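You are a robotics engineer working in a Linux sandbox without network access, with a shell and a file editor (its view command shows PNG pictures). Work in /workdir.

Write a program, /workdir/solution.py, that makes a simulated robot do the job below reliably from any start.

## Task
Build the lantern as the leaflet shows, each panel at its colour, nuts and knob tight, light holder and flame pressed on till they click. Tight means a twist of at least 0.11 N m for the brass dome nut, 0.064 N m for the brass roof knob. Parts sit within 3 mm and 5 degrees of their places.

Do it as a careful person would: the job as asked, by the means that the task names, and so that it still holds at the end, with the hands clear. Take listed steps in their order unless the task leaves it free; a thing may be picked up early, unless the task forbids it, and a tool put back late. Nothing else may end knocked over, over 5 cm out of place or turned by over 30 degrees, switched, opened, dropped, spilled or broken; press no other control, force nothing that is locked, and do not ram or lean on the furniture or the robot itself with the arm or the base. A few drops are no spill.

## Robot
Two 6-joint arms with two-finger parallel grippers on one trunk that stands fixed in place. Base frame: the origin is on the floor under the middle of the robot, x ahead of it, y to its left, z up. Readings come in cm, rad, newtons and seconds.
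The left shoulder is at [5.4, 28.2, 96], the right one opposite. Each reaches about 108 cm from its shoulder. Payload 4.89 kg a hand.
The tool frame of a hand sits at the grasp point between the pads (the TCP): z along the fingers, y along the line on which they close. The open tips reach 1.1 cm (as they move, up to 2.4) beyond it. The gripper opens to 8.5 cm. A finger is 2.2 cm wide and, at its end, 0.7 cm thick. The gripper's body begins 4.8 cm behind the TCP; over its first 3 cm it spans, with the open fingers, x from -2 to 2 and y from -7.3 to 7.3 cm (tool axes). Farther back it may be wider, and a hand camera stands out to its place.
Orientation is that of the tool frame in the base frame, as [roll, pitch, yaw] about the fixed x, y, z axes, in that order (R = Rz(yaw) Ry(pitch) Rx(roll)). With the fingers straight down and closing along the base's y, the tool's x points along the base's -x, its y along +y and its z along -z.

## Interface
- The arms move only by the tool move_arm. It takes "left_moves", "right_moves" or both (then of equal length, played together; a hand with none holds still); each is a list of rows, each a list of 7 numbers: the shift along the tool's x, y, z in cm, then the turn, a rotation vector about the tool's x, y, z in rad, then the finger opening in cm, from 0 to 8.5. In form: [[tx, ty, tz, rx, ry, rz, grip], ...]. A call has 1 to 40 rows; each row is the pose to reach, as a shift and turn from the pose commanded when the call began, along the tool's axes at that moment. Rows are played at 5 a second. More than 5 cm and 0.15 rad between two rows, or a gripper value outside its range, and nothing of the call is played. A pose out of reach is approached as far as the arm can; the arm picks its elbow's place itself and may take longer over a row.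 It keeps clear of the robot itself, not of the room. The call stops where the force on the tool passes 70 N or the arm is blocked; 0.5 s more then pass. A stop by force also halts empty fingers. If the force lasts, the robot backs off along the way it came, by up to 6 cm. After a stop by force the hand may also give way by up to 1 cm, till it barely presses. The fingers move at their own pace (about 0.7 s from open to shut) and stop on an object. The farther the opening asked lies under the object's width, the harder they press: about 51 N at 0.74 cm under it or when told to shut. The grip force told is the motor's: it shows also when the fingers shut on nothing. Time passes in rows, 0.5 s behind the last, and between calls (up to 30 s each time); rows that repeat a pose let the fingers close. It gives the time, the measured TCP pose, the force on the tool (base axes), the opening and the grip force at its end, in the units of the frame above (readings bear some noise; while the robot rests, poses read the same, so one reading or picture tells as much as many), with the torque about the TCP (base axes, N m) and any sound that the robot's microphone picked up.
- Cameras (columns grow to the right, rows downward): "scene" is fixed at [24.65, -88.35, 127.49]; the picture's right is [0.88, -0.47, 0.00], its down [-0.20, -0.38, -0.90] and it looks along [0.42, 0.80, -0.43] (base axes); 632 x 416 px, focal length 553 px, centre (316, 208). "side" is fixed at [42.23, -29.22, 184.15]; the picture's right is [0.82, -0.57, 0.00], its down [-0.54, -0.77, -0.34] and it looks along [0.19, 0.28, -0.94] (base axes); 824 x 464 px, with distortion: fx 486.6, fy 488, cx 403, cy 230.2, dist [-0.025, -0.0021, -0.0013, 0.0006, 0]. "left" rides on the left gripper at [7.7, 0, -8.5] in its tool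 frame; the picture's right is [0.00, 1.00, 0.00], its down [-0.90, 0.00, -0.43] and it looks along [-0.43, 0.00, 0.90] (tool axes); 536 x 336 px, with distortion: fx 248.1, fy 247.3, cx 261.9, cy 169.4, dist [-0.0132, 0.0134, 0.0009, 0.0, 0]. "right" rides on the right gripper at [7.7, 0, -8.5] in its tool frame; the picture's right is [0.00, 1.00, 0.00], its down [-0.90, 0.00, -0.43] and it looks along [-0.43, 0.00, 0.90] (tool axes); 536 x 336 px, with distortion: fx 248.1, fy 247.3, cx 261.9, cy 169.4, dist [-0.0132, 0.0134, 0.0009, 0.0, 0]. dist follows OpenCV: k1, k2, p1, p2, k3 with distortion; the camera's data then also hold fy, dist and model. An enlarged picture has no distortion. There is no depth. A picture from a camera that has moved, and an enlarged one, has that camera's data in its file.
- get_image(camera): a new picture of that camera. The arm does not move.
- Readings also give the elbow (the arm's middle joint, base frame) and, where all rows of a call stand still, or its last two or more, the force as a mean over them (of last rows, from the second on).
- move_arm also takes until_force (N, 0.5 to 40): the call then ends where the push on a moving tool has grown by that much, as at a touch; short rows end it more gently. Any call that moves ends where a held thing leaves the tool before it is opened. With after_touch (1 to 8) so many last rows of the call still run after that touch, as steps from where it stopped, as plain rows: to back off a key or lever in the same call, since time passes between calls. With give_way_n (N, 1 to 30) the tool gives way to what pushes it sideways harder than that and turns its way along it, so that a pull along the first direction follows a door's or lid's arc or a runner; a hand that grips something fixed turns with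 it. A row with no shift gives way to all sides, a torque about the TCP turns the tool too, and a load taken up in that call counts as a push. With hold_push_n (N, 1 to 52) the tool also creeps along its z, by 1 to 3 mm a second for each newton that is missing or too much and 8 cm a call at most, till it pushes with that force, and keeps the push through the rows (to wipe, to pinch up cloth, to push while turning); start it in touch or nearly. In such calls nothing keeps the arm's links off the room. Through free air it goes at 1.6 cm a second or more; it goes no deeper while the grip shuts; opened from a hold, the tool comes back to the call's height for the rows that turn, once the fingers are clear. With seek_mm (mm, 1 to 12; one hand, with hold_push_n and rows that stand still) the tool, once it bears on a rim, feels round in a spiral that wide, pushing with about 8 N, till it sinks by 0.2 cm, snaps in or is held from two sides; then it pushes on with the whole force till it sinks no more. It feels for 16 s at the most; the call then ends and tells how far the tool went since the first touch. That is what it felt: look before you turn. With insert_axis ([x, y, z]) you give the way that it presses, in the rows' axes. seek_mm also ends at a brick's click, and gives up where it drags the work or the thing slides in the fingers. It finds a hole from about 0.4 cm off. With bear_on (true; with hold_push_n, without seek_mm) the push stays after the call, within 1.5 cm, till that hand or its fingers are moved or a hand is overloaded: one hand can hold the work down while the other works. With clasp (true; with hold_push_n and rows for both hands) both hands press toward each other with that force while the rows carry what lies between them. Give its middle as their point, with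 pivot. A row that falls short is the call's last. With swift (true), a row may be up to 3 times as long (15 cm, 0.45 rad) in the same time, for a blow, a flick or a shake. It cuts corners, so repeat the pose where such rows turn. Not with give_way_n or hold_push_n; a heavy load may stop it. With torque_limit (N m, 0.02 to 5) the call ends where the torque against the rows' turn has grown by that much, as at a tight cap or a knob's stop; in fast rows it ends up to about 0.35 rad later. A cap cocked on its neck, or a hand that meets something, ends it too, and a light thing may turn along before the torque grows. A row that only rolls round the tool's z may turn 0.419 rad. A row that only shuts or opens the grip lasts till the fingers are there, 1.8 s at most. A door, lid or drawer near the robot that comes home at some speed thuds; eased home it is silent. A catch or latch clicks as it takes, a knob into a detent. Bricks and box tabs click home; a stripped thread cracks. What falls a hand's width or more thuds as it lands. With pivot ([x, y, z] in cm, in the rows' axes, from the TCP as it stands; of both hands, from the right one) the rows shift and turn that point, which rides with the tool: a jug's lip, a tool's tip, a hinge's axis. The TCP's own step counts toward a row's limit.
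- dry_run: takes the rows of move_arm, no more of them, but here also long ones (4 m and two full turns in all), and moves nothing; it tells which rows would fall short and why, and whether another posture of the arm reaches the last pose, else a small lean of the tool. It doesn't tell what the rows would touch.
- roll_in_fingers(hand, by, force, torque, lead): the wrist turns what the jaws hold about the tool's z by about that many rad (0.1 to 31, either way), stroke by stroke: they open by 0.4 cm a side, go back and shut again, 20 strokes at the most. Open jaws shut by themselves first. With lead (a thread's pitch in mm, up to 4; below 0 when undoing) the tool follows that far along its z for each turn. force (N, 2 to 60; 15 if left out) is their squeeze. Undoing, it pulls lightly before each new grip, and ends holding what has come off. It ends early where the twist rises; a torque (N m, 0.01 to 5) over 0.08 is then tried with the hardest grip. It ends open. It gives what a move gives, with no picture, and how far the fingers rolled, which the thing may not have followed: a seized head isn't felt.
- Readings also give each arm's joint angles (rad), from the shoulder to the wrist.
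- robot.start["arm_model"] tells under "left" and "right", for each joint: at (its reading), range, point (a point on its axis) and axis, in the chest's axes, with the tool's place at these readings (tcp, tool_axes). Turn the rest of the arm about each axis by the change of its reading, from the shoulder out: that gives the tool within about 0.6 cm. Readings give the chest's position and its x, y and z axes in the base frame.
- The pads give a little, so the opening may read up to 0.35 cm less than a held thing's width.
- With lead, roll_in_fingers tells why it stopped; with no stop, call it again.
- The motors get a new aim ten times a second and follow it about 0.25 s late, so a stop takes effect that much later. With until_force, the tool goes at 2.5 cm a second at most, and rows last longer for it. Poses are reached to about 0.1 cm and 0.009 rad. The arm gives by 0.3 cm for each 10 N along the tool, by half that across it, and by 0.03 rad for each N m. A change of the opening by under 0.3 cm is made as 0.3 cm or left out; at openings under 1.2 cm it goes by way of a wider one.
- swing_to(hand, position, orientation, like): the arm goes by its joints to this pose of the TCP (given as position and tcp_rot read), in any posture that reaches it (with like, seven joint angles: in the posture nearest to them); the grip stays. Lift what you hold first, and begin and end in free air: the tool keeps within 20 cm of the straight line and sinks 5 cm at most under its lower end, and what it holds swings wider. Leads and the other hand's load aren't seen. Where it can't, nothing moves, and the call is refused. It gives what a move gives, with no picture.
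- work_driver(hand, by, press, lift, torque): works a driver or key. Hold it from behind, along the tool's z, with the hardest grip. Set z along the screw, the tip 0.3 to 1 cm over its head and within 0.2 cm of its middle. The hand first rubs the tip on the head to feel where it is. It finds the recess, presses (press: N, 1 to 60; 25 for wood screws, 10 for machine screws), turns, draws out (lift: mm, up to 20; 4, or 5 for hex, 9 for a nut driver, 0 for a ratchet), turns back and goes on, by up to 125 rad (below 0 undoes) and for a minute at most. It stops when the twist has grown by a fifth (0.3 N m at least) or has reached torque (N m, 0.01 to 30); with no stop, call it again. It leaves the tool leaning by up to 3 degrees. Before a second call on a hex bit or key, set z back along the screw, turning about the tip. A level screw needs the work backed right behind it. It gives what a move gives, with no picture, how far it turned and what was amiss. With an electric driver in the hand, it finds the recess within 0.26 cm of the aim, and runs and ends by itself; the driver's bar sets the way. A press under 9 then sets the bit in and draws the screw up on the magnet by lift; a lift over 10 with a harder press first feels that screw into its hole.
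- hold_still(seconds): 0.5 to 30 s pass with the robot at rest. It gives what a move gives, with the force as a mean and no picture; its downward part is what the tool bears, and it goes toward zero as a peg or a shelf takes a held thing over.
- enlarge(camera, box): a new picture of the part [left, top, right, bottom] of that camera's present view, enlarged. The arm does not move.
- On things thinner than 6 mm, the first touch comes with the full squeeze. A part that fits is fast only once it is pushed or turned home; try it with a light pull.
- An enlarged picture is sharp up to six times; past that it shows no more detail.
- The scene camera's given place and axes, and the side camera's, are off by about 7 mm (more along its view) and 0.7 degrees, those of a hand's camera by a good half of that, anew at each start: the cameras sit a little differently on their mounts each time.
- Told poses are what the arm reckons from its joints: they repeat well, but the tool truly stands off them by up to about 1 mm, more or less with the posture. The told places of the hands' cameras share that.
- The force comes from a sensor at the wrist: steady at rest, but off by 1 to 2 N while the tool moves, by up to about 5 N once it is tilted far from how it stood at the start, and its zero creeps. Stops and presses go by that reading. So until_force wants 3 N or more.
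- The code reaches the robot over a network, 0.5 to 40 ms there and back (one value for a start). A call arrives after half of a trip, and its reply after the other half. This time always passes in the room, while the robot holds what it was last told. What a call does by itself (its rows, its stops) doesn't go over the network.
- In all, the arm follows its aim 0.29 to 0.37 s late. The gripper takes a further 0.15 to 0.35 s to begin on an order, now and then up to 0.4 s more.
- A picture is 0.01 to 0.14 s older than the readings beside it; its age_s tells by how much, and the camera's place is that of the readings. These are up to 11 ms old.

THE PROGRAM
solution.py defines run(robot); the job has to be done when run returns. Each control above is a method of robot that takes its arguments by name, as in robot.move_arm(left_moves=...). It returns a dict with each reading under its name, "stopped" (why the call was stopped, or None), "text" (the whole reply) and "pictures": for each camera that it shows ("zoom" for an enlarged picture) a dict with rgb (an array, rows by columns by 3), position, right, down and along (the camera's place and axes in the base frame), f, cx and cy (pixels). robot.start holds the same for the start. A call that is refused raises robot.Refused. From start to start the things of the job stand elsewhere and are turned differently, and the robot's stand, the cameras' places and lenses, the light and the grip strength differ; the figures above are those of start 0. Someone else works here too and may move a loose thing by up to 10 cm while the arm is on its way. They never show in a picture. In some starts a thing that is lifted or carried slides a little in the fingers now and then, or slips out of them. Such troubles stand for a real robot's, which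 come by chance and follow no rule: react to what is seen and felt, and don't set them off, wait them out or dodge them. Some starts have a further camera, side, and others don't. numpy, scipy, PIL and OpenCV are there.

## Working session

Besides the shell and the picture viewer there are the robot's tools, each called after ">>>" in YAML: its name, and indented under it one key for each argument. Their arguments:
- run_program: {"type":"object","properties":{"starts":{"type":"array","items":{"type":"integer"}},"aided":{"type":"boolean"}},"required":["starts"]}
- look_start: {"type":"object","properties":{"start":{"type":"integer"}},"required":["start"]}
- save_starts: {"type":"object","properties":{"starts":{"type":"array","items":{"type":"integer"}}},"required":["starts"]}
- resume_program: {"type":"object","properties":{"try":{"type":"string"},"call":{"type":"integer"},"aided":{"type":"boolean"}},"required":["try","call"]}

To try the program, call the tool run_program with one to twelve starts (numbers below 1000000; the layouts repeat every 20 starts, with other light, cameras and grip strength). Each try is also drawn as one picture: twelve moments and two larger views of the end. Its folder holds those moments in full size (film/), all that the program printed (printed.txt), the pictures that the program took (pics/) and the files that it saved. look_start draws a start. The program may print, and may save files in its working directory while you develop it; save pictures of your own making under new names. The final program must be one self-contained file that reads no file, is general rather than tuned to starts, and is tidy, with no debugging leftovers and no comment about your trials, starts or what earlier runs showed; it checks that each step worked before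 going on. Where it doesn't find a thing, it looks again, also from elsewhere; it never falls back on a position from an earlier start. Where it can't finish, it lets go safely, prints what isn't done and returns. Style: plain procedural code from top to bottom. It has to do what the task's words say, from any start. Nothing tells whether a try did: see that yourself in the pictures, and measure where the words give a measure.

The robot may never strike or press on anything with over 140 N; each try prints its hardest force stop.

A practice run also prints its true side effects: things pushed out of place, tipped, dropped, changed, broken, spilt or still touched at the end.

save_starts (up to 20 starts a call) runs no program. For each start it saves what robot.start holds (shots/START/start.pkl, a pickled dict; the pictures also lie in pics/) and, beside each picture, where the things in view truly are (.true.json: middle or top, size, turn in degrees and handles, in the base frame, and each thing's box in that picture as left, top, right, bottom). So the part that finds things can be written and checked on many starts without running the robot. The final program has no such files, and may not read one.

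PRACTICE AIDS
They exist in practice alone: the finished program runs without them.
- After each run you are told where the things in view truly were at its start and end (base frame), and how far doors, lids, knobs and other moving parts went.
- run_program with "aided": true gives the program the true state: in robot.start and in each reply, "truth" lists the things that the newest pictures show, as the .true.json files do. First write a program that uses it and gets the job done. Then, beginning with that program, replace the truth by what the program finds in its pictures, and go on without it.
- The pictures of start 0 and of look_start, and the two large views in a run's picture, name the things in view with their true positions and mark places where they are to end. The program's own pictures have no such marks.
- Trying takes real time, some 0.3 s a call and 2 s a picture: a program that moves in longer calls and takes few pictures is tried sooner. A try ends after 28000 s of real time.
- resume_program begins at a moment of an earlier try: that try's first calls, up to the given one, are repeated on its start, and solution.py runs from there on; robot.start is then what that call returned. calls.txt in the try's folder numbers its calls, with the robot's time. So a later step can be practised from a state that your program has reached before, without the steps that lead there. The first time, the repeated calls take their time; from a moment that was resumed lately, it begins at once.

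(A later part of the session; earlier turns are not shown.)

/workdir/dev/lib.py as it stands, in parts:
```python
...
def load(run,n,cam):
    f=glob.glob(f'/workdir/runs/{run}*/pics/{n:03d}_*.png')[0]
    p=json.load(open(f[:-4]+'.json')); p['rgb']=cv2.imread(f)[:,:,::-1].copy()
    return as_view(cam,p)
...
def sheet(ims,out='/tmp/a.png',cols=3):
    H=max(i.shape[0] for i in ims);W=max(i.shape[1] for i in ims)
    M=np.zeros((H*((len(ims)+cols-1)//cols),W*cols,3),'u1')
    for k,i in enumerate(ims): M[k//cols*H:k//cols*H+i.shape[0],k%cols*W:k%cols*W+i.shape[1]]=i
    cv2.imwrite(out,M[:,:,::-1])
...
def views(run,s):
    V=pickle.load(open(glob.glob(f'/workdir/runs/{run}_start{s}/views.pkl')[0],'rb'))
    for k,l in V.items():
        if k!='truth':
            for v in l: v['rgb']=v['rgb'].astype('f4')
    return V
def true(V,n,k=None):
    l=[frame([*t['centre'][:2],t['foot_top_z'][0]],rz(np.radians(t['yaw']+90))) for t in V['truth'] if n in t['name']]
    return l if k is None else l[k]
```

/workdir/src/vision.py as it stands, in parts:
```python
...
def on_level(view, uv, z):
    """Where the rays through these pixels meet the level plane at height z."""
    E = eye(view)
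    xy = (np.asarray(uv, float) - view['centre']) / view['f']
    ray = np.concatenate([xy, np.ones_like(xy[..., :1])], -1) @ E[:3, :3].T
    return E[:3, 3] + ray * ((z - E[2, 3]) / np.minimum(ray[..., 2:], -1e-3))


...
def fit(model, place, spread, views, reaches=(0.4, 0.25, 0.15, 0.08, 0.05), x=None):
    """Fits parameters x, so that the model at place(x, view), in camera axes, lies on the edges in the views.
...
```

```bash
cd /workdir && cat src/motion.py src/vision.py
```

```text
# ---------------------------------------------------------------- the arms

ARM_SPAN, WRIST_SIDE, WRIST_OFFSET, HAND_LENGTH, ROLL_LIMIT = 81.7, 13.4, 10.0, 24.2, 2.97


def note(reply):
    S['now'] = reply
    return reply


def tcp(hand):
    now = S['now']
    return frame(now[hand + '_position'], Rotation.from_euler('xyz', now[hand + '_tcp_rot']).as_matrix())


def opening(hand):
    return S['now'][hand + '_gripper_width']


def tip_reach(width):
    """How far the fingertips stand beyond the TCP at this opening."""
    return float(np.interp(width, (0, 1.5, 3, 4, 5, 6, 7, 8.5), (2.36, 2.40, 2.31, 2.22, 2.08, 1.87, 1.6, 1.06)))


def finger_shapes(width):
    """Convex pieces, in tool axes, that cover both fingers."""
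    tip, y = tip_reach(width), width / 2
    pad = box(1.15, (y, y + 0.9), (tip - 3.9, tip + 0.05))
    link = np.r_[box(1.8, (y, y + 3.0), (tip - 4.5, tip - 3.6)), box(1.9, (0.5, 7.0), (-8, -7))]
    return [piece * (1, side, 1) for piece in (pad, link) for side in (1, -1)]


def posture(hand, T):
    """For a tool pose: how much reach the arm has left, the arm's heading, and the wrist's roll."""
    side = 1 if hand == 'right' else -1
    wrist = T[:3, 3] - HAND_LENGTH * T[:3, 2] - S['shoulder', hand]
    heading = bearing(wrist) - side * np.arcsin(min(1.0, WRIST_SIDE / norm(wrist[:2])))
    axis = np.cross(T[:3, 2], level(heading + QUARTER))
    if norm(axis) < 0.35:
        return -10.0, heading, 0.0
    axis = unit(axis)
    joint = wrist - WRIST_OFFSET * axis
    roll = np.arctan2(-axis @ T[:3, 1], -axis @ T[:3, 0])
    return ARM_SPAN - np.hypot(joint @ level(heading), joint[2]), heading, roll


def reachable(hand, *poses, spare=0.3):
    return all(slack > spare and abs(roll) < ROLL_LIMIT for slack, _, roll in (posture(hand, T) for T in poses))


def swing_and_yaw(T):
    axis = np.cross(-UP, T[:3, 2])
    swing = axis * np.arctan2(norm(axis), -T[2, 2]) / max(norm(axis), 1e-9)
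    return swing, bearing(-rot(-swing) @ T[:3, 0])


def between(hand, A, B, step, turn):
    """Poses along the straight way from A to B; the wrist rolls the way round that its joint allows."""
    (swing_a, yaw_a), (swing_b, yaw_b) = swing_and_yaw(A), swing_and_yaw(B)
    allowed = sum(posture(hand, B)[1:]) - sum(posture(hand, A)[1:])
    spin = allowed + wrap(yaw_b - yaw_a - allowed)
    n = int(np.ceil(max(1.0, norm(B[:3, 3] - A[:3, 3]) / step, (abs(spin) + norm(swing_b - swing_a)) / turn)))
    return [frame(A[:3, 3] + t * (B[:3, 3] - A[:3, 3]),
                  rot(swing_a + t * (swing_b - swing_a)) @ down((0, 0, 0), yaw_a + t * spin)[:3, :3])
            for t in np.arange(1, n + 1) / n]


def play(hand, poses, **options):
    """One move_arm call through these poses. Keeps track of the pose that is commanded afterwards."""
    start = S['aim', hand]
    steps = [inv(start) @ T for T in poses]
    rows = [[float(x) for x in (*D[:3, 3], *rotvec(D[:3, :3]), S['grip', hand])] for D in steps]
    reply = note(S['robot'].move_arm(**{hand + '_moves': rows}, **options))
    now, aim = tcp(hand), poses[-1]
    way = aim[:3, 3] - start[:3, 3]
    if reply['stopped'] and norm(way) > 1e-3:
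        aim = frame(start[:3, 3] + unit(way) * ((now[:3, 3] - start[:3, 3]) @ unit(way)), aim[:3, :3])
    if 'hold_push_n' in options or norm(now[:3, 3] - aim[:3, 3]) > 0.6:
        aim = frame(now[:3, 3], aim[:3, :3])
    S['aim', hand] = now if norm(rotvec(now[:3, :3].T @ aim[:3, :3])) > 0.04 else aim
    return reply


def go(hand, *targets, grip=None, step=4.0, turn=0.14):
    """Moves through free air, by straight lines, from target to target."""
    if grip is not None:
        S['grip', hand] = grip
    poses = [S['aim', hand]]
    for T in targets:
        poses += between(hand, poses[-1], T, step, turn) + [T]
    poses = poses[1:]
    while poses:
        turned = [norm(rotvec(S['aim', hand][:3, :3].T @ T[:3, :3])) > 2.9 for T in poses[:40]]
        n = turned.index(True) if any(turned) else len(turned)
        reply = play(hand, poses[:n])
        if reply['stopped']:
            raise Trouble('the %s hand was stopped on its way: %s' % (hand, reply['stopped']))
        poses = poses[n:]
    if norm(tcp(hand)[:3, 3] - targets[-1][:3, 3]) > 1.0:
        raise Trouble('the %s hand did not get where it was sent' % hand)


def begin(robot):
    S.clear()
    S['robot'] = robot
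    start = note(robot.start)
    for hand in ('left', 'right'):
        S['aim', hand], S['grip', hand] = tcp(hand), 8.5
        S['shoulder', hand] = vec(*start['chest position']) + start['arm_model'][hand]['point'][0]
        S['lens', hand] = as_view(hand, start['pictures'][hand])
        S['mount', hand] = inv(tcp(hand)) @ S['lens', hand]['told']
        S['fix', hand] = np.eye(4)


# ---------------------------------------------------------------- pictures and outline fitting

def as_view(camera, picture):
    axes = np.array([picture['right'], picture['down'], picture['along']], float).T
    told = frame(picture['position'], Rotation.from_matrix(axes).as_matrix())
    return {'camera': camera, 'told': told, 'f': picture['f'], 'centre': vec(picture['cx'], picture['cy']) - 0.5,
            'rgb': np.asarray(picture['rgb'], np.float32)}


def look(hand, target=None, radius=None):
    """A picture from a hand's camera: all of its view, or enlarged to show this radius round the target."""
    lens = S['lens', hand]
    height, width = lens['rgb'].shape[:2]
    window = [0, 0, width, height]
    if target is not None:
        q = apply(inv(tcp(hand) @ S['mount', hand] @ S['fix', hand]), target)
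        half = np.clip(radius * lens['f'] / max(q[2], 1.0), height / 12, height / 2) * vec(width / height, 1)
        middle = np.clip(to_pixels(lens, q), half, (width, height) - half)
        window = [int(round(c)) for c in (*(middle - half), *(middle + half))]
    view = as_view(hand, S['robot'].enlarge(camera=hand, box=window)['pictures']['zoom'])
    view['tool'] = view['told'] @ inv(S['mount', hand])
    view['fingers'] = [apply(inv(eye(view)) @ view['tool'], piece) for piece in finger_shapes(opening(hand))]
    return view


def eye(view):
    """True pose of the camera that took this view."""
    return view['told'] @ S['fix', view['camera']]


def to_pixels(view, q):
    return q[..., :2] / np.maximum(q[..., 2:], 0.5) * view['f'] + view['centre']


def project(view, p):
    return to_pixels(view, apply(inv(eye(view)), p))


def on_level(view, uv, z):
    """Where the rays through these pixels meet the level plane at height z."""
    E = eye(view)
    xy = (np.asarray(uv, float) - view['centre']) / view['f']
    ray = np.concatenate([xy, np.ones_like(xy[..., :1])], -1) @ E[:3, :3].T
    return E[:3, 3] + ray * ((z - E[2, 3]) / np.minimum(ray[..., 2:], -1e-3))


def channel(view, name):
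    """A picture in which one kind of surface stands out."""
    if name not in view:
        r, g, b = cv2.split(cv2.GaussianBlur(view['rgb'], (0, 0), 0.8))
        light = 0.5 * np.log((r + g + b) / 3 + 12)
        warm, gold = (r - b) / (r + b + 16), (g - b) / (g + b + 16)
        view.update(light=light, dark=-light, warm=warm, gold=gold, any=cv2.merge([light, warm, gold]))
    return view[name]


def sample(image, uv):
    uv = np.asarray(uv, np.float32)
    return cv2.remap(image, uv[..., 0], uv[..., 1], cv2.INTER_LINEAR, borderMode=cv2.BORDER_REPLICATE)


def hull(uv):
    return cv2.convexHull(uv.astype(np.float32), returnPoints=False)[:, 0]


def inside(polygon, uv, margin):
    edge = np.roll(polygon, -1, 0) - polygon
    normal = np.c_[edge[:, 1], -edge[:, 0]] / (np.linalg.norm(edge, axis=1)[:, None] + 1e-9)
    return (uv @ normal.T - (polygon * normal).sum(1)).max(1) < margin


def outline(view, pieces, covers, T, spacing=4.0):
    """Points, in the part's frame, along the visible outline of convex pieces, with their outward picture normals."""
    def polygon(vertices):
        uv = to_pixels(view, apply(T, vertices))
        order = hull(uv)
        return vertices[order], uv[order], apply(T, vertices[order])[:, 2]

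    shapes = [polygon(p) for p in pieces]
    masks = [polygon(p)[1] for p in covers]
    height, width = view['rgb'].shape[:2]
    points, normals = [np.zeros((0, 3))], [np.zeros((0, 2))]
    for i, (P, uv, depth) in enumerate(shapes):
        edge = np.roll(uv, -1, 0) - uv
        length = np.linalg.norm(edge, axis=1) + 1e-9
        end = np.cumsum(length)
        s = np.arange(spacing / 2, end[-1], max(spacing, end[-1] / 300))
        k = np.searchsorted(end, s)
        t = (1 - (end[k] - s) / length[k])[:, None]
        j = (k + 1) % len(P)
        at = uv[k] + t * edge[k]
        t = t * depth[k, None] / (t * depth[k, None] + (1 - t) * depth[j, None])
        keep = (at > 4).all(1) & (at < (width - 5, height - 5)).all(1)
        for other in masks + [shape[1] for n, shape in enumerate(shapes) if n != i]:
            keep &= ~inside(other, at, 2.0)
        points.append((P[k] + t * (P[j] - P[k]))[keep])
        normals.append((np.c_[edge[k, 1], -edge[k, 0]] / length[k, None])[keep])
    return np.concatenate(points), np.concatenate(normals)


def edge_profiles(view, name, uv, normals, reach):
    """Strength of the step from inside to outside, at each offset along each normal."""
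    stride = max(1.0, reach / 14)
    t = np.arange(-np.ceil(reach / stride) - 2, np.ceil(reach / stride) + 3) * stride
    line = uv[:, None] + normals[:, None] * t[None, :, None]
    side = 1.3 * normals[:, None, ::-1] * (1, -1)
    value = sum(sample(channel(view, name), line + k * side) for k in (-1, 0, 1)) / 3
    step = (value[:, :-4] + 2 * value[:, 1:-3] - 2 * value[:, 3:-1] - value[:, 4:]) / 3
    return t[2:-2], np.linalg.norm(step, axis=2) if step.ndim == 3 else step


def edge_offsets(view, name, uv, normals, reach):
    t, step = edge_profiles(view, name, uv, normals, reach)
    k = np.argmax((np.maximum(step, 0) ** 0.7 * np.exp(-(t / reach) ** 2))[:, 1:-1], 1) + 1
    rows = np.arange(len(k))
    for _ in range(2):
        k = np.clip(k + np.argmax([step[rows, k + d] for d in (-1, 0, 1)], 0) - 1, 1, len(t) - 2)
    a, b, c = (step[rows, k + d] for d in (-1, 0, 1))
    peak = (b >= a) & (b >= c)
    return t[k] + np.clip((a - c) / (2 * np.minimum(a - 2 * b + c, -1e-6)), -0.5, 0.5) * (t[1] - t[0]), b * peak


def fit(model, place, spread, views, reaches=(0.4, 0.25, 0.15, 0.08, 0.05), x=None):
    """Fits parameters x, so that the model at place(x, view), in camera axes, lies on the edges in the views.

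    spread is how far each parameter is expected from zero. Returns x and the share of the outline that lies on an edge.
    """
    spread = np.asarray(spread, float)
    x = np.zeros(len(spread)) if x is None else np.array(x, float)
    share = 0.0
    for reach in reaches:
        J, miss, weight, tolerance = [], [], [], []
        for view in views:
            T = place(x, view)
            nudged = [place(x + 1e-4 * e, view) for e in np.eye(len(x))]
            hands = [apply(inv(T), cover) for cover in view.get('fingers', [])]
            for name, pieces, covers in model:
                P, N = outline(view, pieces, covers + hands, T)
                if len(P) < 3:
                    continue
                q = apply(T, P)
                uv = to_pixels(view, q)
                scale = view['f'] / np.median(q[:, 2])
                offset, strength = edge_offsets(view, name, uv, N, max(3.0, reach * scale))
                J.append(np.stack([((to_pixels(view, apply(M, P)) - uv) * N).sum(1) / 1e-4 for M in nudged], 1) / scale)
                miss.append(offset / scale)
                weight.append(np.clip((strength - 0.02) / 0.08, 0, 1))
                tolerance.append(np.full(len(P), max(0.025, 1.2 / scale)))
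        if not J:
            return x, 0.0
        J, miss, weight, tolerance = map(np.concatenate, (J, miss, weight, tolerance))
        dx = np.zeros(len(x))
        for width in np.geomspace(reach, reach / 5, 6):
            w = weight / (1 + ((miss - J @ dx) / np.maximum(width, tolerance / 2)) ** 2) ** 2 / (2 * tolerance) ** 2
            dx = np.linalg.solve(J.T @ (J * w[:, None]) + np.diag(spread ** -2.0), J.T @ (w * miss) - x / spread ** 2)
        x = x + dx
        share = float(np.mean((np.abs(miss - J @ dx) < tolerance) * np.minimum(1, 3 * weight)))
    return x, share
```

```bash
cd /workdir && cat dev/lib.py dev/x4.py; cat tab.txt | head -60; ls runs shots
```

```text
import json,glob,os,pickle,sys
from scipy.optimize import least_squares
for _f in os.environ.get('PARTS','core motion vision').split():
    exec(open(f'/workdir/src/{_f}.py').read())
np.set_printoptions(suppress=True,linewidth=180,precision=3)
for c in ('left','right','scene','side'): S['fix',c]=np.eye(4)
def load(run,n,cam):
    f=glob.glob(f'/workdir/runs/{run}*/pics/{n:03d}_*.png')[0]
    p=json.load(open(f[:-4]+'.json')); p['rgb']=cv2.imread(f)[:,:,::-1].copy()
    return as_view(cam,p)
def draw(view,model,T,up=1):
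    im=np.ascontiguousarray(cv2.resize(view['rgb'],None,fx=up,fy=up,interpolation=cv2.INTER_CUBIC).clip(0,255).astype('u1'))
    hands=[apply(inv(T),c) for c in view.get('fingers',[])]
    for name,pieces,covers in model:
        P,N=outline(view,pieces,covers+hands,T)
        for u in (to_pixels(view,apply(T,P))+.5)*up-.5:
            cv2.circle(im,(int(round(u[0]*16)),int(round(u[1]*16))),10,(0,255,255),-1,cv2.LINE_AA,4)
    return im
def sheet(ims,out='/tmp/a.png',cols=3):
    H=max(i.shape[0] for i in ims);W=max(i.shape[1] for i in ims)
    M=np.zeros((H*((len(ims)+cols-1)//cols),W*cols,3),'u1')
    for k,i in enumerate(ims): M[k//cols*H:k//cols*H+i.shape[0],k%cols*W:k%cols*W+i.shape[1]]=i
    cv2.imwrite(out,M[:,:,::-1])
def geofit(build,g0,views,place,gs,reaches=(.25,.15,.1,.06,.05)):
    """joint fit of geometry and pose: build(g)->model, place(g,view)->T"""
    g=np.array(g0,float); g0=g.copy()
    for reach in reaches:
        obs=[]
        for v in views:
            T=place(g,v)
            for k,(name,pieces,covers) in enumerate(build(g)):
                P,N=outline(v,pieces,covers,T)
                if len(P)<3: continue
                q=apply(T,P);uv=to_pixels(v,q);sc=v['f']/np.median(q[:,2])
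                o,s=edge_offsets(v,name,uv,N,max(3,reach*sc)); m=s>0.04
                obs.append((v,k,(uv+N*o[:,None])[m],sc))
        def res(g):
            M=build(g); out=[]
            for v,k,e,sc in obs:
                T=place(g,v); d=[]
                for p in M[k][1]:
                    uv=to_pixels(v,apply(T,p)); pg=uv[hull(uv)]; ed=np.roll(pg,-1,0)-pg
                    n=np.c_[ed[:,1],-ed[:,0]]/(np.linalg.norm(ed,axis=1)[:,None]+1e-9)
                    d.append((e@n.T-(pg*n).sum(1)).max(1))
                out.append(np.min(d,0)/sc/0.02)
            return np.concatenate(out+[(g-g0)/gs])
        r=least_squares(res,g,loss='cauchy',f_scale=max(.5,reach/.1),diff_step=None,max_nfev=15); g=r.x
    print('inl',np.mean(np.abs(r.fun)<1.25).round(2),'med',(np.median(np.abs(r.fun))*.2).round(3),'mm')
    return g
def views(run,s):
    V=pickle.load(open(glob.glob(f'/workdir/runs/{run}_start{s}/views.pkl')[0],'rb'))
    for k,l in V.items():
        if k!='truth':
            for v in l: v['rgb']=v['rgb'].astype('f4')
    return V
def true(V,n,k=None):
    l=[frame([*t['centre'][:2],t['foot_top_z'][0]],rz(np.radians(t['yaw']+90))) for t in V['truth'] if n in t['name']]
    return l if k is None else l[k]

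import pickle
LOG=[]
def P(*a): LOG.append(' '.join(str(x) for x in a))
def aimed(target,yaw,lean,dist,roll=0):
    T=down((0,0,0),yaw,lean); T[:3,:3]=T[:3,:3]@rz(roll)
    T[:3,3]=target-dist*T[:3,2]; return T
def run(robot):
    np.set_printoptions(suppress=True,linewidth=200,precision=3)
    begin(robot); h='right'; V={}
    def keep(k,v):
        v['rgb']=v['rgb'].astype('u1'); V.setdefault(k,[]).append(v)
    tr=robot.start['truth']; V['truth']=tr
    get=lambda n:[vec(*t['centre']) for t in tr if n in t['name']]
    b=get('base')[0]; b[2]=76
    go('left',down([58,38,108]))
    for p in ([62,-18,108],[60,-42,106],[76,-50,102],[76,-30,102]):
        go(h,down(p)); keep('survey',look(h))
    for T in [down(b+(-5,0,20),y) for y in (1.75,0,-1.75)]+[aimed(b+(0,0,4),y,l,19,r) for y,l,r in ((1.3,.42,-1.3),(0,.45,0),(-1.3,.42,1.3))]:
        go(h,T); keep('calib',look(h,b+(0,0,1),10.5)); P(posture(h,T),S['now'][h+'_joint angles'])
    for c in ((-5,-5),(-5,5)):
        t=b+rz(np.radians([t['yaw'] for t in tr if 'base' in t['name']][0]+90))@vec(*c,13.7)
        for y in (0,1.57):
            go(h,down(t+(0,0,4.5),y)); keep('rod',look(h,t,1.5))
    go(h,down(b+(-5,-25,20)))
    for n,rad,dz in (('roof',5.5,9),('frame',9,13),('light',3,8),('nut',2.5,8)):
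        t=get(n)[0]
        for y in (0,1.3):
            go(h,down(t+(-1-3*(n=='frame'),0,dz),y)); keep(n,look(h,t,rad))
    go(h,down([60,-40,100]))
    h='left'
    for p in ([60,20,112],[74,18,108]):
        go(h,down(p)); keep('lsurvey',look(h))
    t=sorted(get('post'),key=lambda p:p[0]-p[1])[0]+(0,0,6)
    for T in [down(t+(0,0,7),y) for y in (1.2,-.4,-2.0)]+[aimed(t,y,l,9,r) for y,l,r in ((0,.45,0),(-1.3,.4,1.3))]:
        go(h,T); keep('lcalib',look(h,t-(0,0,3),4.5)); P(posture(h,T),S['now'][h+'_joint angles'])
    for n in ('green','yellow'):
        t=get(n)[0]; go(h,down(t+(-5,0,16))); keep('panel',look(h,t+(0,0,2),6.5))
    pickle.dump(V,open('views.pkl','wb'))
    open('log.txt','w').write('\n'.join(LOG))
== start 0 ['scene', 'right', 'left', 'side'] [56.04, 26.47, 101.82] [51.4, -22.52, 108.41] [-0.01, -0.0, 96.01] {'scene': ((416, 632), 553.4), 'right': ((336, 536), 248.1), 'left': ((336, 536), 248.1), 'side': ((464, 824), 486.6)} [ 24.65 -88.35 127.49]
    battery tea light [69.5, -37.5, 76.1] [3.8, 3.8, 3.1] -92.0 0 [74.6, 77.7]
    blue wave panel [82.5, 31.1, 80.5] [8.6, 0.3, 11.9] -84.0 1 [74.6, 86.5]
    brass dome nut [61.2, -21.6, 74.9] [1.8, 1.7, 1.8] -169.0 90 [73.6, 76.1]
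    brass dome nut [62.7, -38.3, 75.5] [1.8, 1.7, 1.8] -92.0 0 [74.6, 76.4]
    brass dome nut [62.9, -33.3, 75.5] [1.8, 1.7, 1.8] -92.0 0 [74.6, 76.4]
    brass dome nut [67.7, -43.1, 75.5] [1.8, 1.7, 1.8] -150.0 0 [74.6, 76.4]
    green leaf panel [62.2, 29.1, 80.5] [8.6, 0.3, 11.9] -84.0 1 [74.6, 86.5]
    grooved corner post [64.6, 19.3, 80.6] [2.2, 2.2, 12.0] -84.0 0 [74.6, 86.6]
    grooved corner post [65.2, 12.3, 80.6] [2.2, 2.2, 12.0] 6.0 0 [74.6, 86.6]
    grooved corner post [73.5, 20.1, 80.6] [2.2, 2.2, 12.0] 96.0 0 [74.6, 86.6]
    grooved corner post [74.2, 13.2, 80.6] [2.2, 2.2, 12.0] -84.0 0 [74.6, 86.6]
    lantern base [74.2, -12.2, 81.9] [14.0, 14.0, 15.7] -93.0 0 [74.0, 89.7]
    lantern roof [81.0, -48.3, 77.0] [7.4, 7.4, 4.9] -92.0 0 [74.6, 79.5]
    lantern top frame [81.4, -33.8, 76.1] [14.0, 14.0, 1.0] -92.0 0 [75.6, 76.6]
    pink heart panel [69.0, 29.7, 80.5] [8.6, 0.3, 11.9] -84.0 1 [74.6, 86.5]
    yellow sun panel [75.8, 30.4, 80.5] [8.6, 0.3, 11.9] -84.0 1 [74.6, 86.5]
== start 1 ['scene', 'right', 'left', 'side'] [62.3, 13.34, 103.2] [57.82, -37.76, 101.12] [0.01, -0.0, 96.0] {'scene': ((416, 632), 564.0), 'right': ((336, 536), 248.1), 'left': ((336, 536), 248.1), 'side': ((464, 824), 609.7)} [ 13.3   47.33 118.46]
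    battery tea light [77.7, -42.8, 76.1] [3.8, 3.8, 3.1] -37.0 0 [74.6, 77.7]
    blue wave panel [94.6, 21.5, 80.5] [8.6, 0.3, 11.9] -90.0 1 [74.6, 86.5]
    brass dome nut [70.7, -42.1, 75.5] [1.8, 1.7, 1.8] 9.0 0 [74.6, 76.4]
    brass dome nut [72.0, -46.0, 75.5] [1.8, 1.7, 1.8] -95.0 0 [74.6, 76.4]
    brass dome nut [72.8, -36.1, 75.5] [1.8, 1.7, 1.8] -95.0 0 [74.6, 76.4]
    brass dome nut [73.2, -31.1, 75.5] [1.8, 1.7, 1.8] -95.0 0 [74.6, 76.4]
    green leaf panel [74.2, 21.5, 80.5] [8.6, 0.3, 11.9] -90.0 1 [74.6, 86.5]
    grooved corner post [75.6, 4.5, 80.6] [2.2, 2.2, 12.0] 0.0 0 [74.6, 86.6]
    grooved corner post [75.6, 11.5, 80.6] [2.2, 2.2, 12.0] -90.0 0 [74.6, 86.6]
    grooved corner post [84.6, 4.5, 80.6] [2.2, 2.2, 12.0] -90.0 0 [74.6, 86.6]
    grooved corner post [84.6, 11.5, 80.6] [2.2, 2.2, 12.0] 90.0 0 [74.6, 86.6]
    lantern base [86.2, -17.1, 81.9] [14.0, 14.0, 15.7] -100.0 0 [74.0, 89.7]
    lantern roof [90.0, -52.0, 77.0] [7.4, 7.4, 4.9] -95.0 0 [74.6, 79.5]
    lantern top frame [91.2, -37.6, 76.1] [14.0, 14.0, 1.0] -95.0 0 [75.6, 76.6]
    pink heart panel [81.0, 21.5, 80.5] [8.6, 0.3, 11.9] -90.0 1 [74.6, 86.5]
    yellow sun panel [87.8, 21.5, 80.5] [8.6, 0.3, 11.9] -90.0 1 [74.6, 86.5]
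== start 2 ['scene', 'right', 'left', 'side'] [64.05, 25.15, 100.62] [54.95, -36.74, 104.71] [-0.0, 0.01, 95.99] {'scene': ((416, 632), 517.7), 'right': ((336, 536), 248.1), 'left': ((336, 536), 248.1), 'side': ((464, 824), 428.2)} [ 44.56 -98.09 121.1 ]
    battery tea light [69.2, -41.2, 76.1] [3.8, 3.8, 3.1] -86.0 0 [74.6, 77.7]
    blue wave panel [84.4, 23.3, 80.5] [8.6, 0.3, 11.9] -96.0 1 [74.6, 86.5]
    brass dome nut [59.8, -39.3, 75.5] [1.8, 1.7, 1.8] 94.0 0 [74.6, 76.4]
    brass dome nut [61.8, -32.7, 75.5] [1.8, 1.7, 1.8] -86.0 0 [74.6, 76.4]
    brass dome nut [64.4, -40.9, 75.5] [1.8, 1.7, 1.8] -114.0 0 [74.6, 76.4]
    brass dome nut [67.5, -45.9, 75.5] [1.8, 1.7, 1.8] 99.0 0 [74.6, 76.4]
    green leaf panel [64.1, 25.3, 80.5] [8.6, 0.3, 11.9] -96.0 1 [74.6, 86.5]
    grooved corner post [63.8, 8.2, 80.6] [2.2, 2.2, 12.0] -6.0 0 [74.6, 86.6]
    grooved corner post [64.5, 15.2, 80.6] [2.2, 2.2, 12.0] -96.0 0 [74.6, 86.6]
    grooved corner post [72.8, 7.3, 80.6] [2.2, 2.2, 12.0] -96.0 0 [74.6, 86.6]
    grooved corner post [73.4, 14.3, 80.6] [2.2, 2.2, 12.0] 84.0 0 [74.6, 86.6]
    lantern base [76.2, -16.1, 81.9] [14.0, 14.0, 15.7] -88.0 0 [74.0, 89.7]
    lantern roof [84.1, -50.9, 77.0] [7.4, 7.4, 4.9] -111.0 0 [74.6, 79.5]
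    lantern top frame [80.7, -36.3, 76.1] [14.0, 14.0, 1.0] -86.0 0 [75.6, 76.6]
    pink heart panel [70.9, 24.6, 80.5] [8.6, 0.3, 11.9] -96.0 1 [74.6, 86.5]
    yellow sun panel [77.6, 23.9, 80.5] [8.6, 0.3, 11.9] -96.0 1 [74.6, 86.5]
== start 3 ['scene', 'right', 'left', 'side'] [61.94, 8.87, 100.73] [53.3, -38.61, 98.58] [-0.0, -0.01, 96.0] {'scene': ((416, 632), 494.8), 'right': ((336, 536), 248.1), 'left': ((336, 536), 248.1), 'side': ((464, 824), 580.3)} [ 31.85 -98.59 115.53]
    battery tea light [64.6, -47.0, 76.1] [3.8, 3.8, 3.1] -88.0 0 [74.6, 77.7]
    blue wave panel [80.5, 17.1, 80.5] [8.6, 0.3, 11.9] -94.0 1 [74.6, 86.5]
    brass dome nut [57.8, -43.2, 75.5] [1.8, 1.7, 1.8] -88.0 0 [74.6, 76.4]
    brass dome nut [58.0, -48.2, 75.5] [1.8, 1.7, 1.8] -88.0 0 [74.6, 76.4]
    brass dome nut [58.2, -53.2, 75.5] [1.8, 1.7, 1.8] -88.0 0 [74.6, 76.4]
    brass dome nut [58.9, -39.2, 75.5] [1.8, 1.7, 1.8] 133.0 0 [74.6, 76.4]
    green leaf panel [60.1, 18.7, 80.5] [8.6, 0.3, 11.9] -94.0 1 [74.6, 86.5]
    grooved corner post [60.2, 1.6, 80.6] [2.2, 2.2, 12.0] -4.0 0 [74.6, 86.6]
runs:
002_start0
003_start0
004_start0
005_start0
006_start0
006_start1
006_start11
006_start13
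006_start17
006_start6

shots:
0
1
10
11
12
13
14
15
16
17
18
19
2
3
4
5
6
7
8
9
```

View /workdir/start0/pics/000_scene.png

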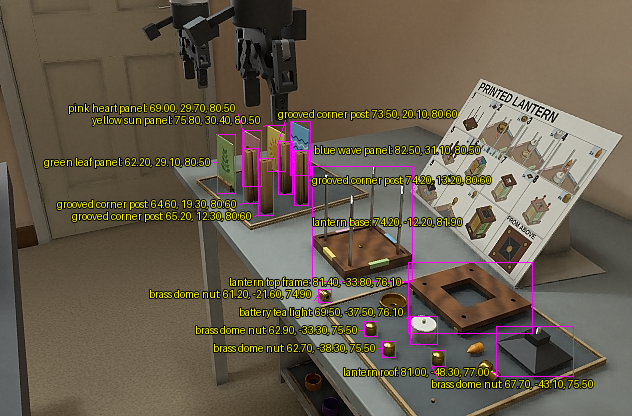

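```bash
cd /workdir && cat > /tmp/s.py <<'E'
exec(open('/workdir/dev/lib.py').read())
ims=[]
for s in (0,1,13):
    V=views('006',s)
    ims+=[v['rgb'].astype('u1') for v in V['survey']]+[v['rgb'].astype('u1') for v in V['lsurvey']]
print(ims[0].shape)
sheet([cv2.resize(i,None,fx=.75,fy=.75,interpolation=cv2.INTER_AREA) for i in ims],cols=3)
E
python3 /tmp/s.py
```

```text
(332, 536, 3)
```

View /tmp/a.png

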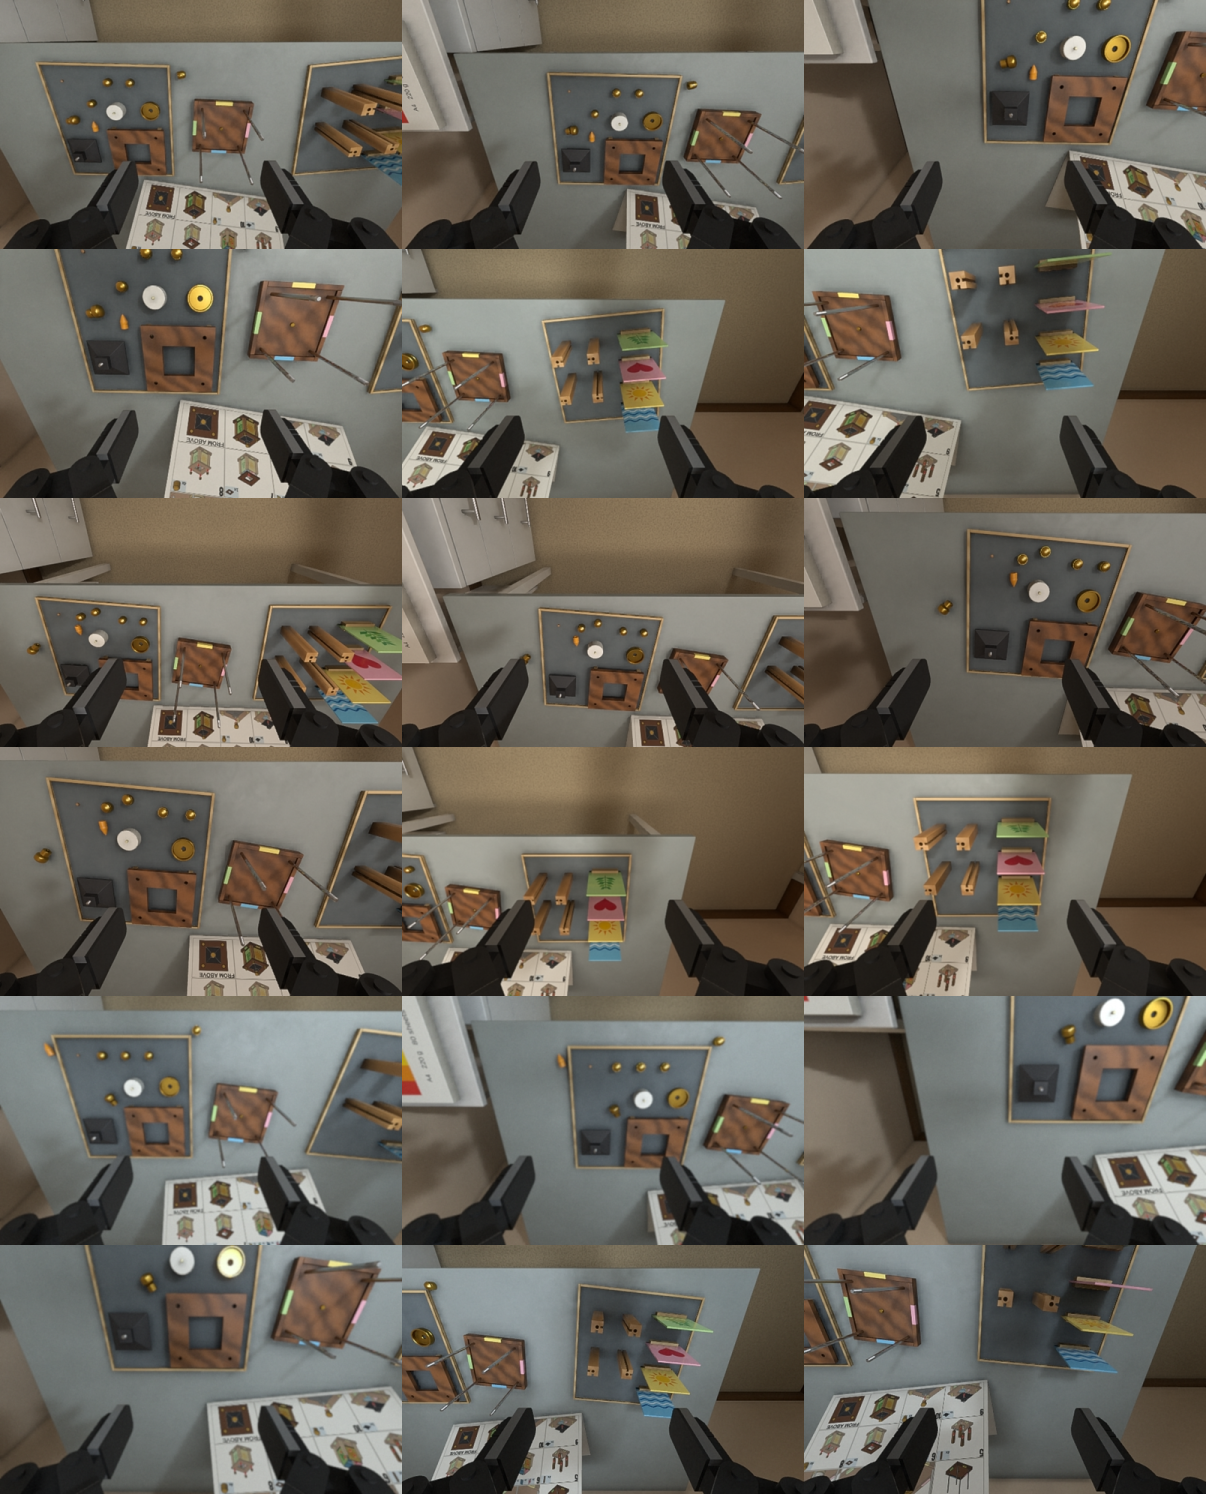

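```bash
cd /workdir
cat > /tmp/s.py <<'E'
exec(open('/workdir/dev/lib.py').read())
import matplotlib; matplotlib.use('Agg'); import matplotlib.pyplot as plt
fig,ax=plt.subplots(2,3,figsize=(15,10))
for a,s in zip(ax.flat,(0,1,6,11,13,17)):
    V=views('006',s); P=[]
    for v in V['survey']+V['lsurvey']:
        h,w=v['rgb'].shape[:2]
        uv=np.stack(np.meshgrid(np.arange(w),np.arange(h)),-1)
        g=on_level(v,uv,75); b=true(V,'base',0)[:3,3]
        m=(abs(g[...,0]-b[0]+3)<14)&(abs(g[...,1]-b[1])<45)
        c=cv2.GaussianBlur(v['rgb'],(0,0),.8)[m]
        l=np.log(c+10); q=np.c_[l[:,0]-l[:,1],l[:,1]-l[:,2]]
        H,xe,ye=np.histogram2d(q[:,0],q[:,1],bins=100,range=[[-.5,.5],[-.5,.5]])
        i,j=np.unravel_index(cv2.GaussianBlur(H,(0,0),2).argmax(),H.shape)
        print(s,v['camera'],round(xe[i],2),round(ye[j],2),end=' | ')
        P.append(np.c_[q-(xe[i],ye[j]),c])
    print()
    P=np.concatenate(P)[::2]
    a.scatter(P[:,0],P[:,1],c=np.clip(P[:,2:]/255*1.2,0,1),s=2); a.set_xlim(-.7,1.2); a.set_ylim(-.6,1.7); a.grid(); a.set_title(s)
plt.tight_layout(); plt.savefig('/tmp/a.png',dpi=80)
E
python3 /tmp/s.py
```

```text
Traceback (most recent call last):
  File "/tmp/s.py", line 2, in <module>
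    import matplotlib; matplotlib.use('Agg'); import matplotlib.pyplot as plt
    ^^^^^^^^^^^^^^^^^
ModuleNotFoundError: No module named 'matplotlib'
```

```bash
cd /workdir && cat > /tmp/s.py <<'E'
exec(open('/workdir/dev/lib.py').read())
ims=[]
for s in (0,1,6,11,13,17):
    V=views('006',s); P=[]
    for v in V['survey']+V['lsurvey']:
        h,w=v['rgb'].shape[:2]
        uv=np.stack(np.meshgrid(np.arange(w),np.arange(h)),-1)
        g=on_level(v,uv,75); b=true(V,'base',0)[:3,3]
        m=(abs(g[...,0]-b[0]+3)<14)&(abs(g[...,1]-b[1])<45)
        c=cv2.GaussianBlur(v['rgb'],(0,0),.8)[m]
        l=np.log(c+10); q=np.c_[l[:,0]-l[:,1],l[:,1]-l[:,2]]
        H,xe,ye=np.histogram2d(q[:,0],q[:,1],bins=100,range=[[-.5,.5],[-.5,.5]])
        i,j=np.unravel_index(cv2.GaussianBlur(H,(0,0),2).argmax(),H.shape)
        print(s,v['camera'][0],round(xe[i],2),round(ye[j],2),end=' | ')
        P.append(np.c_[q-(xe[i],ye[j]),c])
    print()
    P=np.concatenate(P)
    im=np.full((460,400,3),255,'u1')
    X=lambda u:np.clip(((u+.8)*200),0,399).astype(int); Y=lambda v:np.clip(((1.8-v)*200),0,459).astype(int)
    for u in np.arange(-.8,1.2,.2): im[:,X(u+1e-6)]=0 if abs(u)<.01 else 220
    for u in np.arange(-.4,1.8,.2): im[Y(u-1e-6)]=0 if abs(u)<.01 else 220
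    im[Y(P[:,1]),X(P[:,0])]=np.clip(P[:,2:]*1.2,0,255)
    ims.append(im)
sheet(ims)
E
python3 /tmp/s.py && echo ok
```

```text
0 r -0.03 0.03 | 0 r -0.03 0.03 | 0 r -0.04 0.0 | 0 r -0.03 0.02 | 0 l -0.04 0.03 | 0 l -0.04 0.03 | 
1 r 0.01 0.05 | 1 r 0.0 0.04 | 1 r 0.0 0.03 | 1 r 0.0 0.04 | 1 l 0.0 0.05 | 1 l 0.0 0.05 | 
6 r -0.03 0.01 | 6 r -0.03 0.01 | 6 r -0.05 -0.01 | 6 r -0.03 0.01 | 6 l -0.03 0.02 | 6 l -0.03 0.02 | 
11 r -0.05 0.01 | 11 r -0.05 0.02 | 11 r -0.06 -0.01 | 11 r -0.04 0.02 | 11 l -0.08 0.0 | 11 l -0.07 0.0 | 
13 r -0.07 -0.02 | 13 r -0.07 -0.02 | 13 r -0.09 -0.05 | 13 r -0.07 -0.02 | 13 l -0.07 -0.02 | 13 l -0.07 -0.02 | 
17 r -0.03 0.01 | 17 r -0.03 0.01 | 17 r -0.03 0.01 | 17 r -0.03 0.01 | 17 l -0.06 0.0 | 17 l -0.06 0.0 | 
ok
```

View /tmp/a.png

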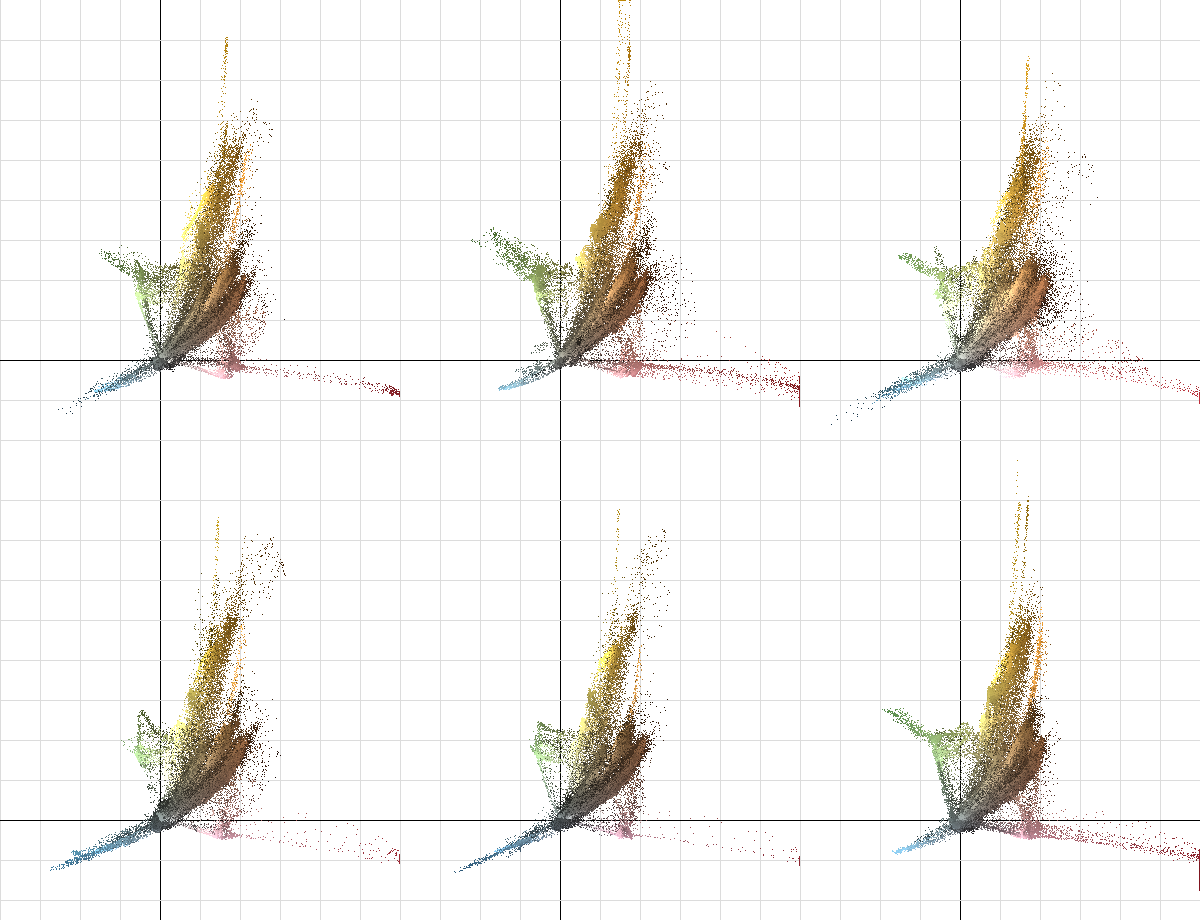

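```bash
cd /workdir && cat > /tmp/s.py <<'E'
exec(open('/workdir/dev/lib.py').read())
sheet([cv2.resize(load('003',n,'right')['rgb'].astype('u1'),None,fx=.8,fy=.8,interpolation=cv2.INTER_AREA) for n in (13,29,45,15,32,48,7,9,11)])
E
python3 /tmp/s.py && echo ok; cat dev/g3.py | head -60
```

```text
ok
exec(open('/workdir/dev/lib.py').read())
cal=pickle.load(open('/tmp/cal2.pkl','rb'))
S['fix','right']=shifted(np.eye(4),cal[0][:6])
L=lambda *n:[load('003',k,'right') for k in n]
ims=[]
def do(name,vs,T0,build,g0,free,gs=.15):
    def place(g,v):
        x=np.zeros(6); x[free]=g[:len(free)]
        return inv(eye(v))@shifted(T0,x)
    n=len(free); sp=np.array([.5,.5,.2,.3,.3,.3])[free]
    x,sh=fit(build(g0),place,sp,vs,(.8,.6,.4,.25,.15))
    g=geofit(lambda g:build(g[n:]),list(x)+list(g0),vs,place,np.r_[sp,np.full(len(g0),gs)],(.2,.15,.1,.06,.04)); print(name,g[:n],g[n:])
    ims.append(draw(vs[1],build(g[n:]),place(g,vs[1])))
lie=lambda p,a:frame(p,rz(a)@rot([0,QUARTER,0]))
do('holder',L(7,23,39),frame([69.9,-30.2,74.6]),lambda g:[('gold',[lathe([(g[0],0),(g[0],g[1]-.08),(g[0]-.08,g[1])],sides=24)],[]),('any',[lathe([(g[2],g[1])],sides=24)],[]),('any',[lathe([(g[3],g[4])],sides=16)],[])],[2.25,1.5,2,.5,.6],[0,1])
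do('light',L(9,25,41),frame([69.5,-37.5,74.6]),lambda g:[('light',[lathe([(g[0],0),(g[0],g[1]-.08),(g[0]-.08,g[1])],sides=24)],[]),('gold',[lathe([(g[2],g[1]),(g[2],g[3]-.07),(g[2]-.07,g[3])],sides=16)],[])],[1.9,2.5,.25,3.1],[0,1])
do('nut',L(11,27,43),frame([62.7,-38.3,74.6]),lambda g:[('gold',[lathe([(g[0],0),(g[0],g[1]),(g[2],g[3]),(g[4],1.7),(.05,1.8)],sides=24)],[])],[.88,1.1,.76,1.4,.4],[0,1])
do('flame',L(13,29,45),lie([75.6,-42.9,75.25],np.pi),lambda g:[('gold',[lathe([(g[0],0),(g[0],g[1]),(g[2],g[3]),(g[4],g[5]),(.05,g[6])],sides=24)],[])],[.62,.8,.65,1.25,.4,2,2.6],[0,1,2,4,5])
do('knob',L(15,32,48),lie([72.2,-50.6,75.5],1.7),lambda g:[('gold',[lathe([(g[0],0),(g[0],g[1])],sides=24),lathe([(g[2],g[3]),(g[4],g[5]),(g[4],g[6]),(g[7],g[8]),(g[10],g[9])],sides=24)],[])],[.8,1.1,.7,1.2,1.15,1.6,2.3,.9,2.8,3.05,.3],[0,1,2,3,5])
do('roof',L(18,34,50),frame([81,-48.3,74.6],rz(np.radians(-2))),lambda g:[('dark',[np.r_[box(g[0],g[0],(g[1],g[2])),box(g[3],g[3],(g[4],g[4]))]],[]),('any',[box(g[3],g[3],(g[4],g[5]))],[]),('light',[lathe([(g[6],g[5]),(g[6],g[7]-.06),(g[6]-.06,g[7])],sides=16)],[])],[3.7,.6,.8,1.2,2.9,4.1,.3,4.9],[0,1,5])
do('frame',L(20,36,52),frame([81.4,-33.8,75.6],rz(np.radians(-2))),lambda g:[('dark',[lathe([(g[1],1)],(sx*g[0],sy*g[0]),16)],[]) for sx in(-1,1) for sy in (-1,1)]+[('warm',[box(7,7,(0,1))],[]),('any',[box(g[2],g[2],(1,1))],[])],[5,.33,3],[0,1,5])
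V=views('006',0); vs=V['lcalib']
for v in vs: v['centre']=v['centre']-.5
P0=[p for p in true(V,'post') if abs(p[1,3]-19.3)<.1][0]
def post(g):
    w,r,gw,gd=g
    return [('dark',[lathe([(r,12)],sides=16)],[]),('any',[box(w,w,(12,12))],[box((.5,1.3),.3,(12,12)),box(.3,(-1.3,-.5),(12,12))]),('warm',[box(w,w,(0,12))],[box((.5,1.3),.3,(12,12)),box(.3,(-1.3,-.5),(12,12))]),('dark',[box((gd,1.1),gw,(12,12))],[box((1,1.3),.4,(12,12))]),('dark',[box(gw,(-1.1,-gd),(12,12))],[box(.4,(-1.3,-1),(12,12))])]
def place(x,v): return inv(v['told']@shifted(np.eye(4),x[:6]))@shifted(P0,[x[6],x[7],0,0,0,x[8]])
g0=[1.1,.33,.2,.62]; sp=[.4]*3+[.01]*3+[.3,.3,.02]
x,sh=fit(post(g0),place,sp,vs,(1,.8,.6,.4,.25,.15,.1)); print(x,sh)
g=geofit(lambda g:post(g[9:]),list(x)+g0,vs,place,np.array(sp+[.1]*4),(.15,.1,.06)); print(g); ims.append(draw(vs[1],post(g[9:]),place(g,vs[1])))
S['fix','left']=shifted(np.eye(4),g[:6])
ims.append(V['panel'][0]['rgb'].astype('u1'))
sheet(ims)
```

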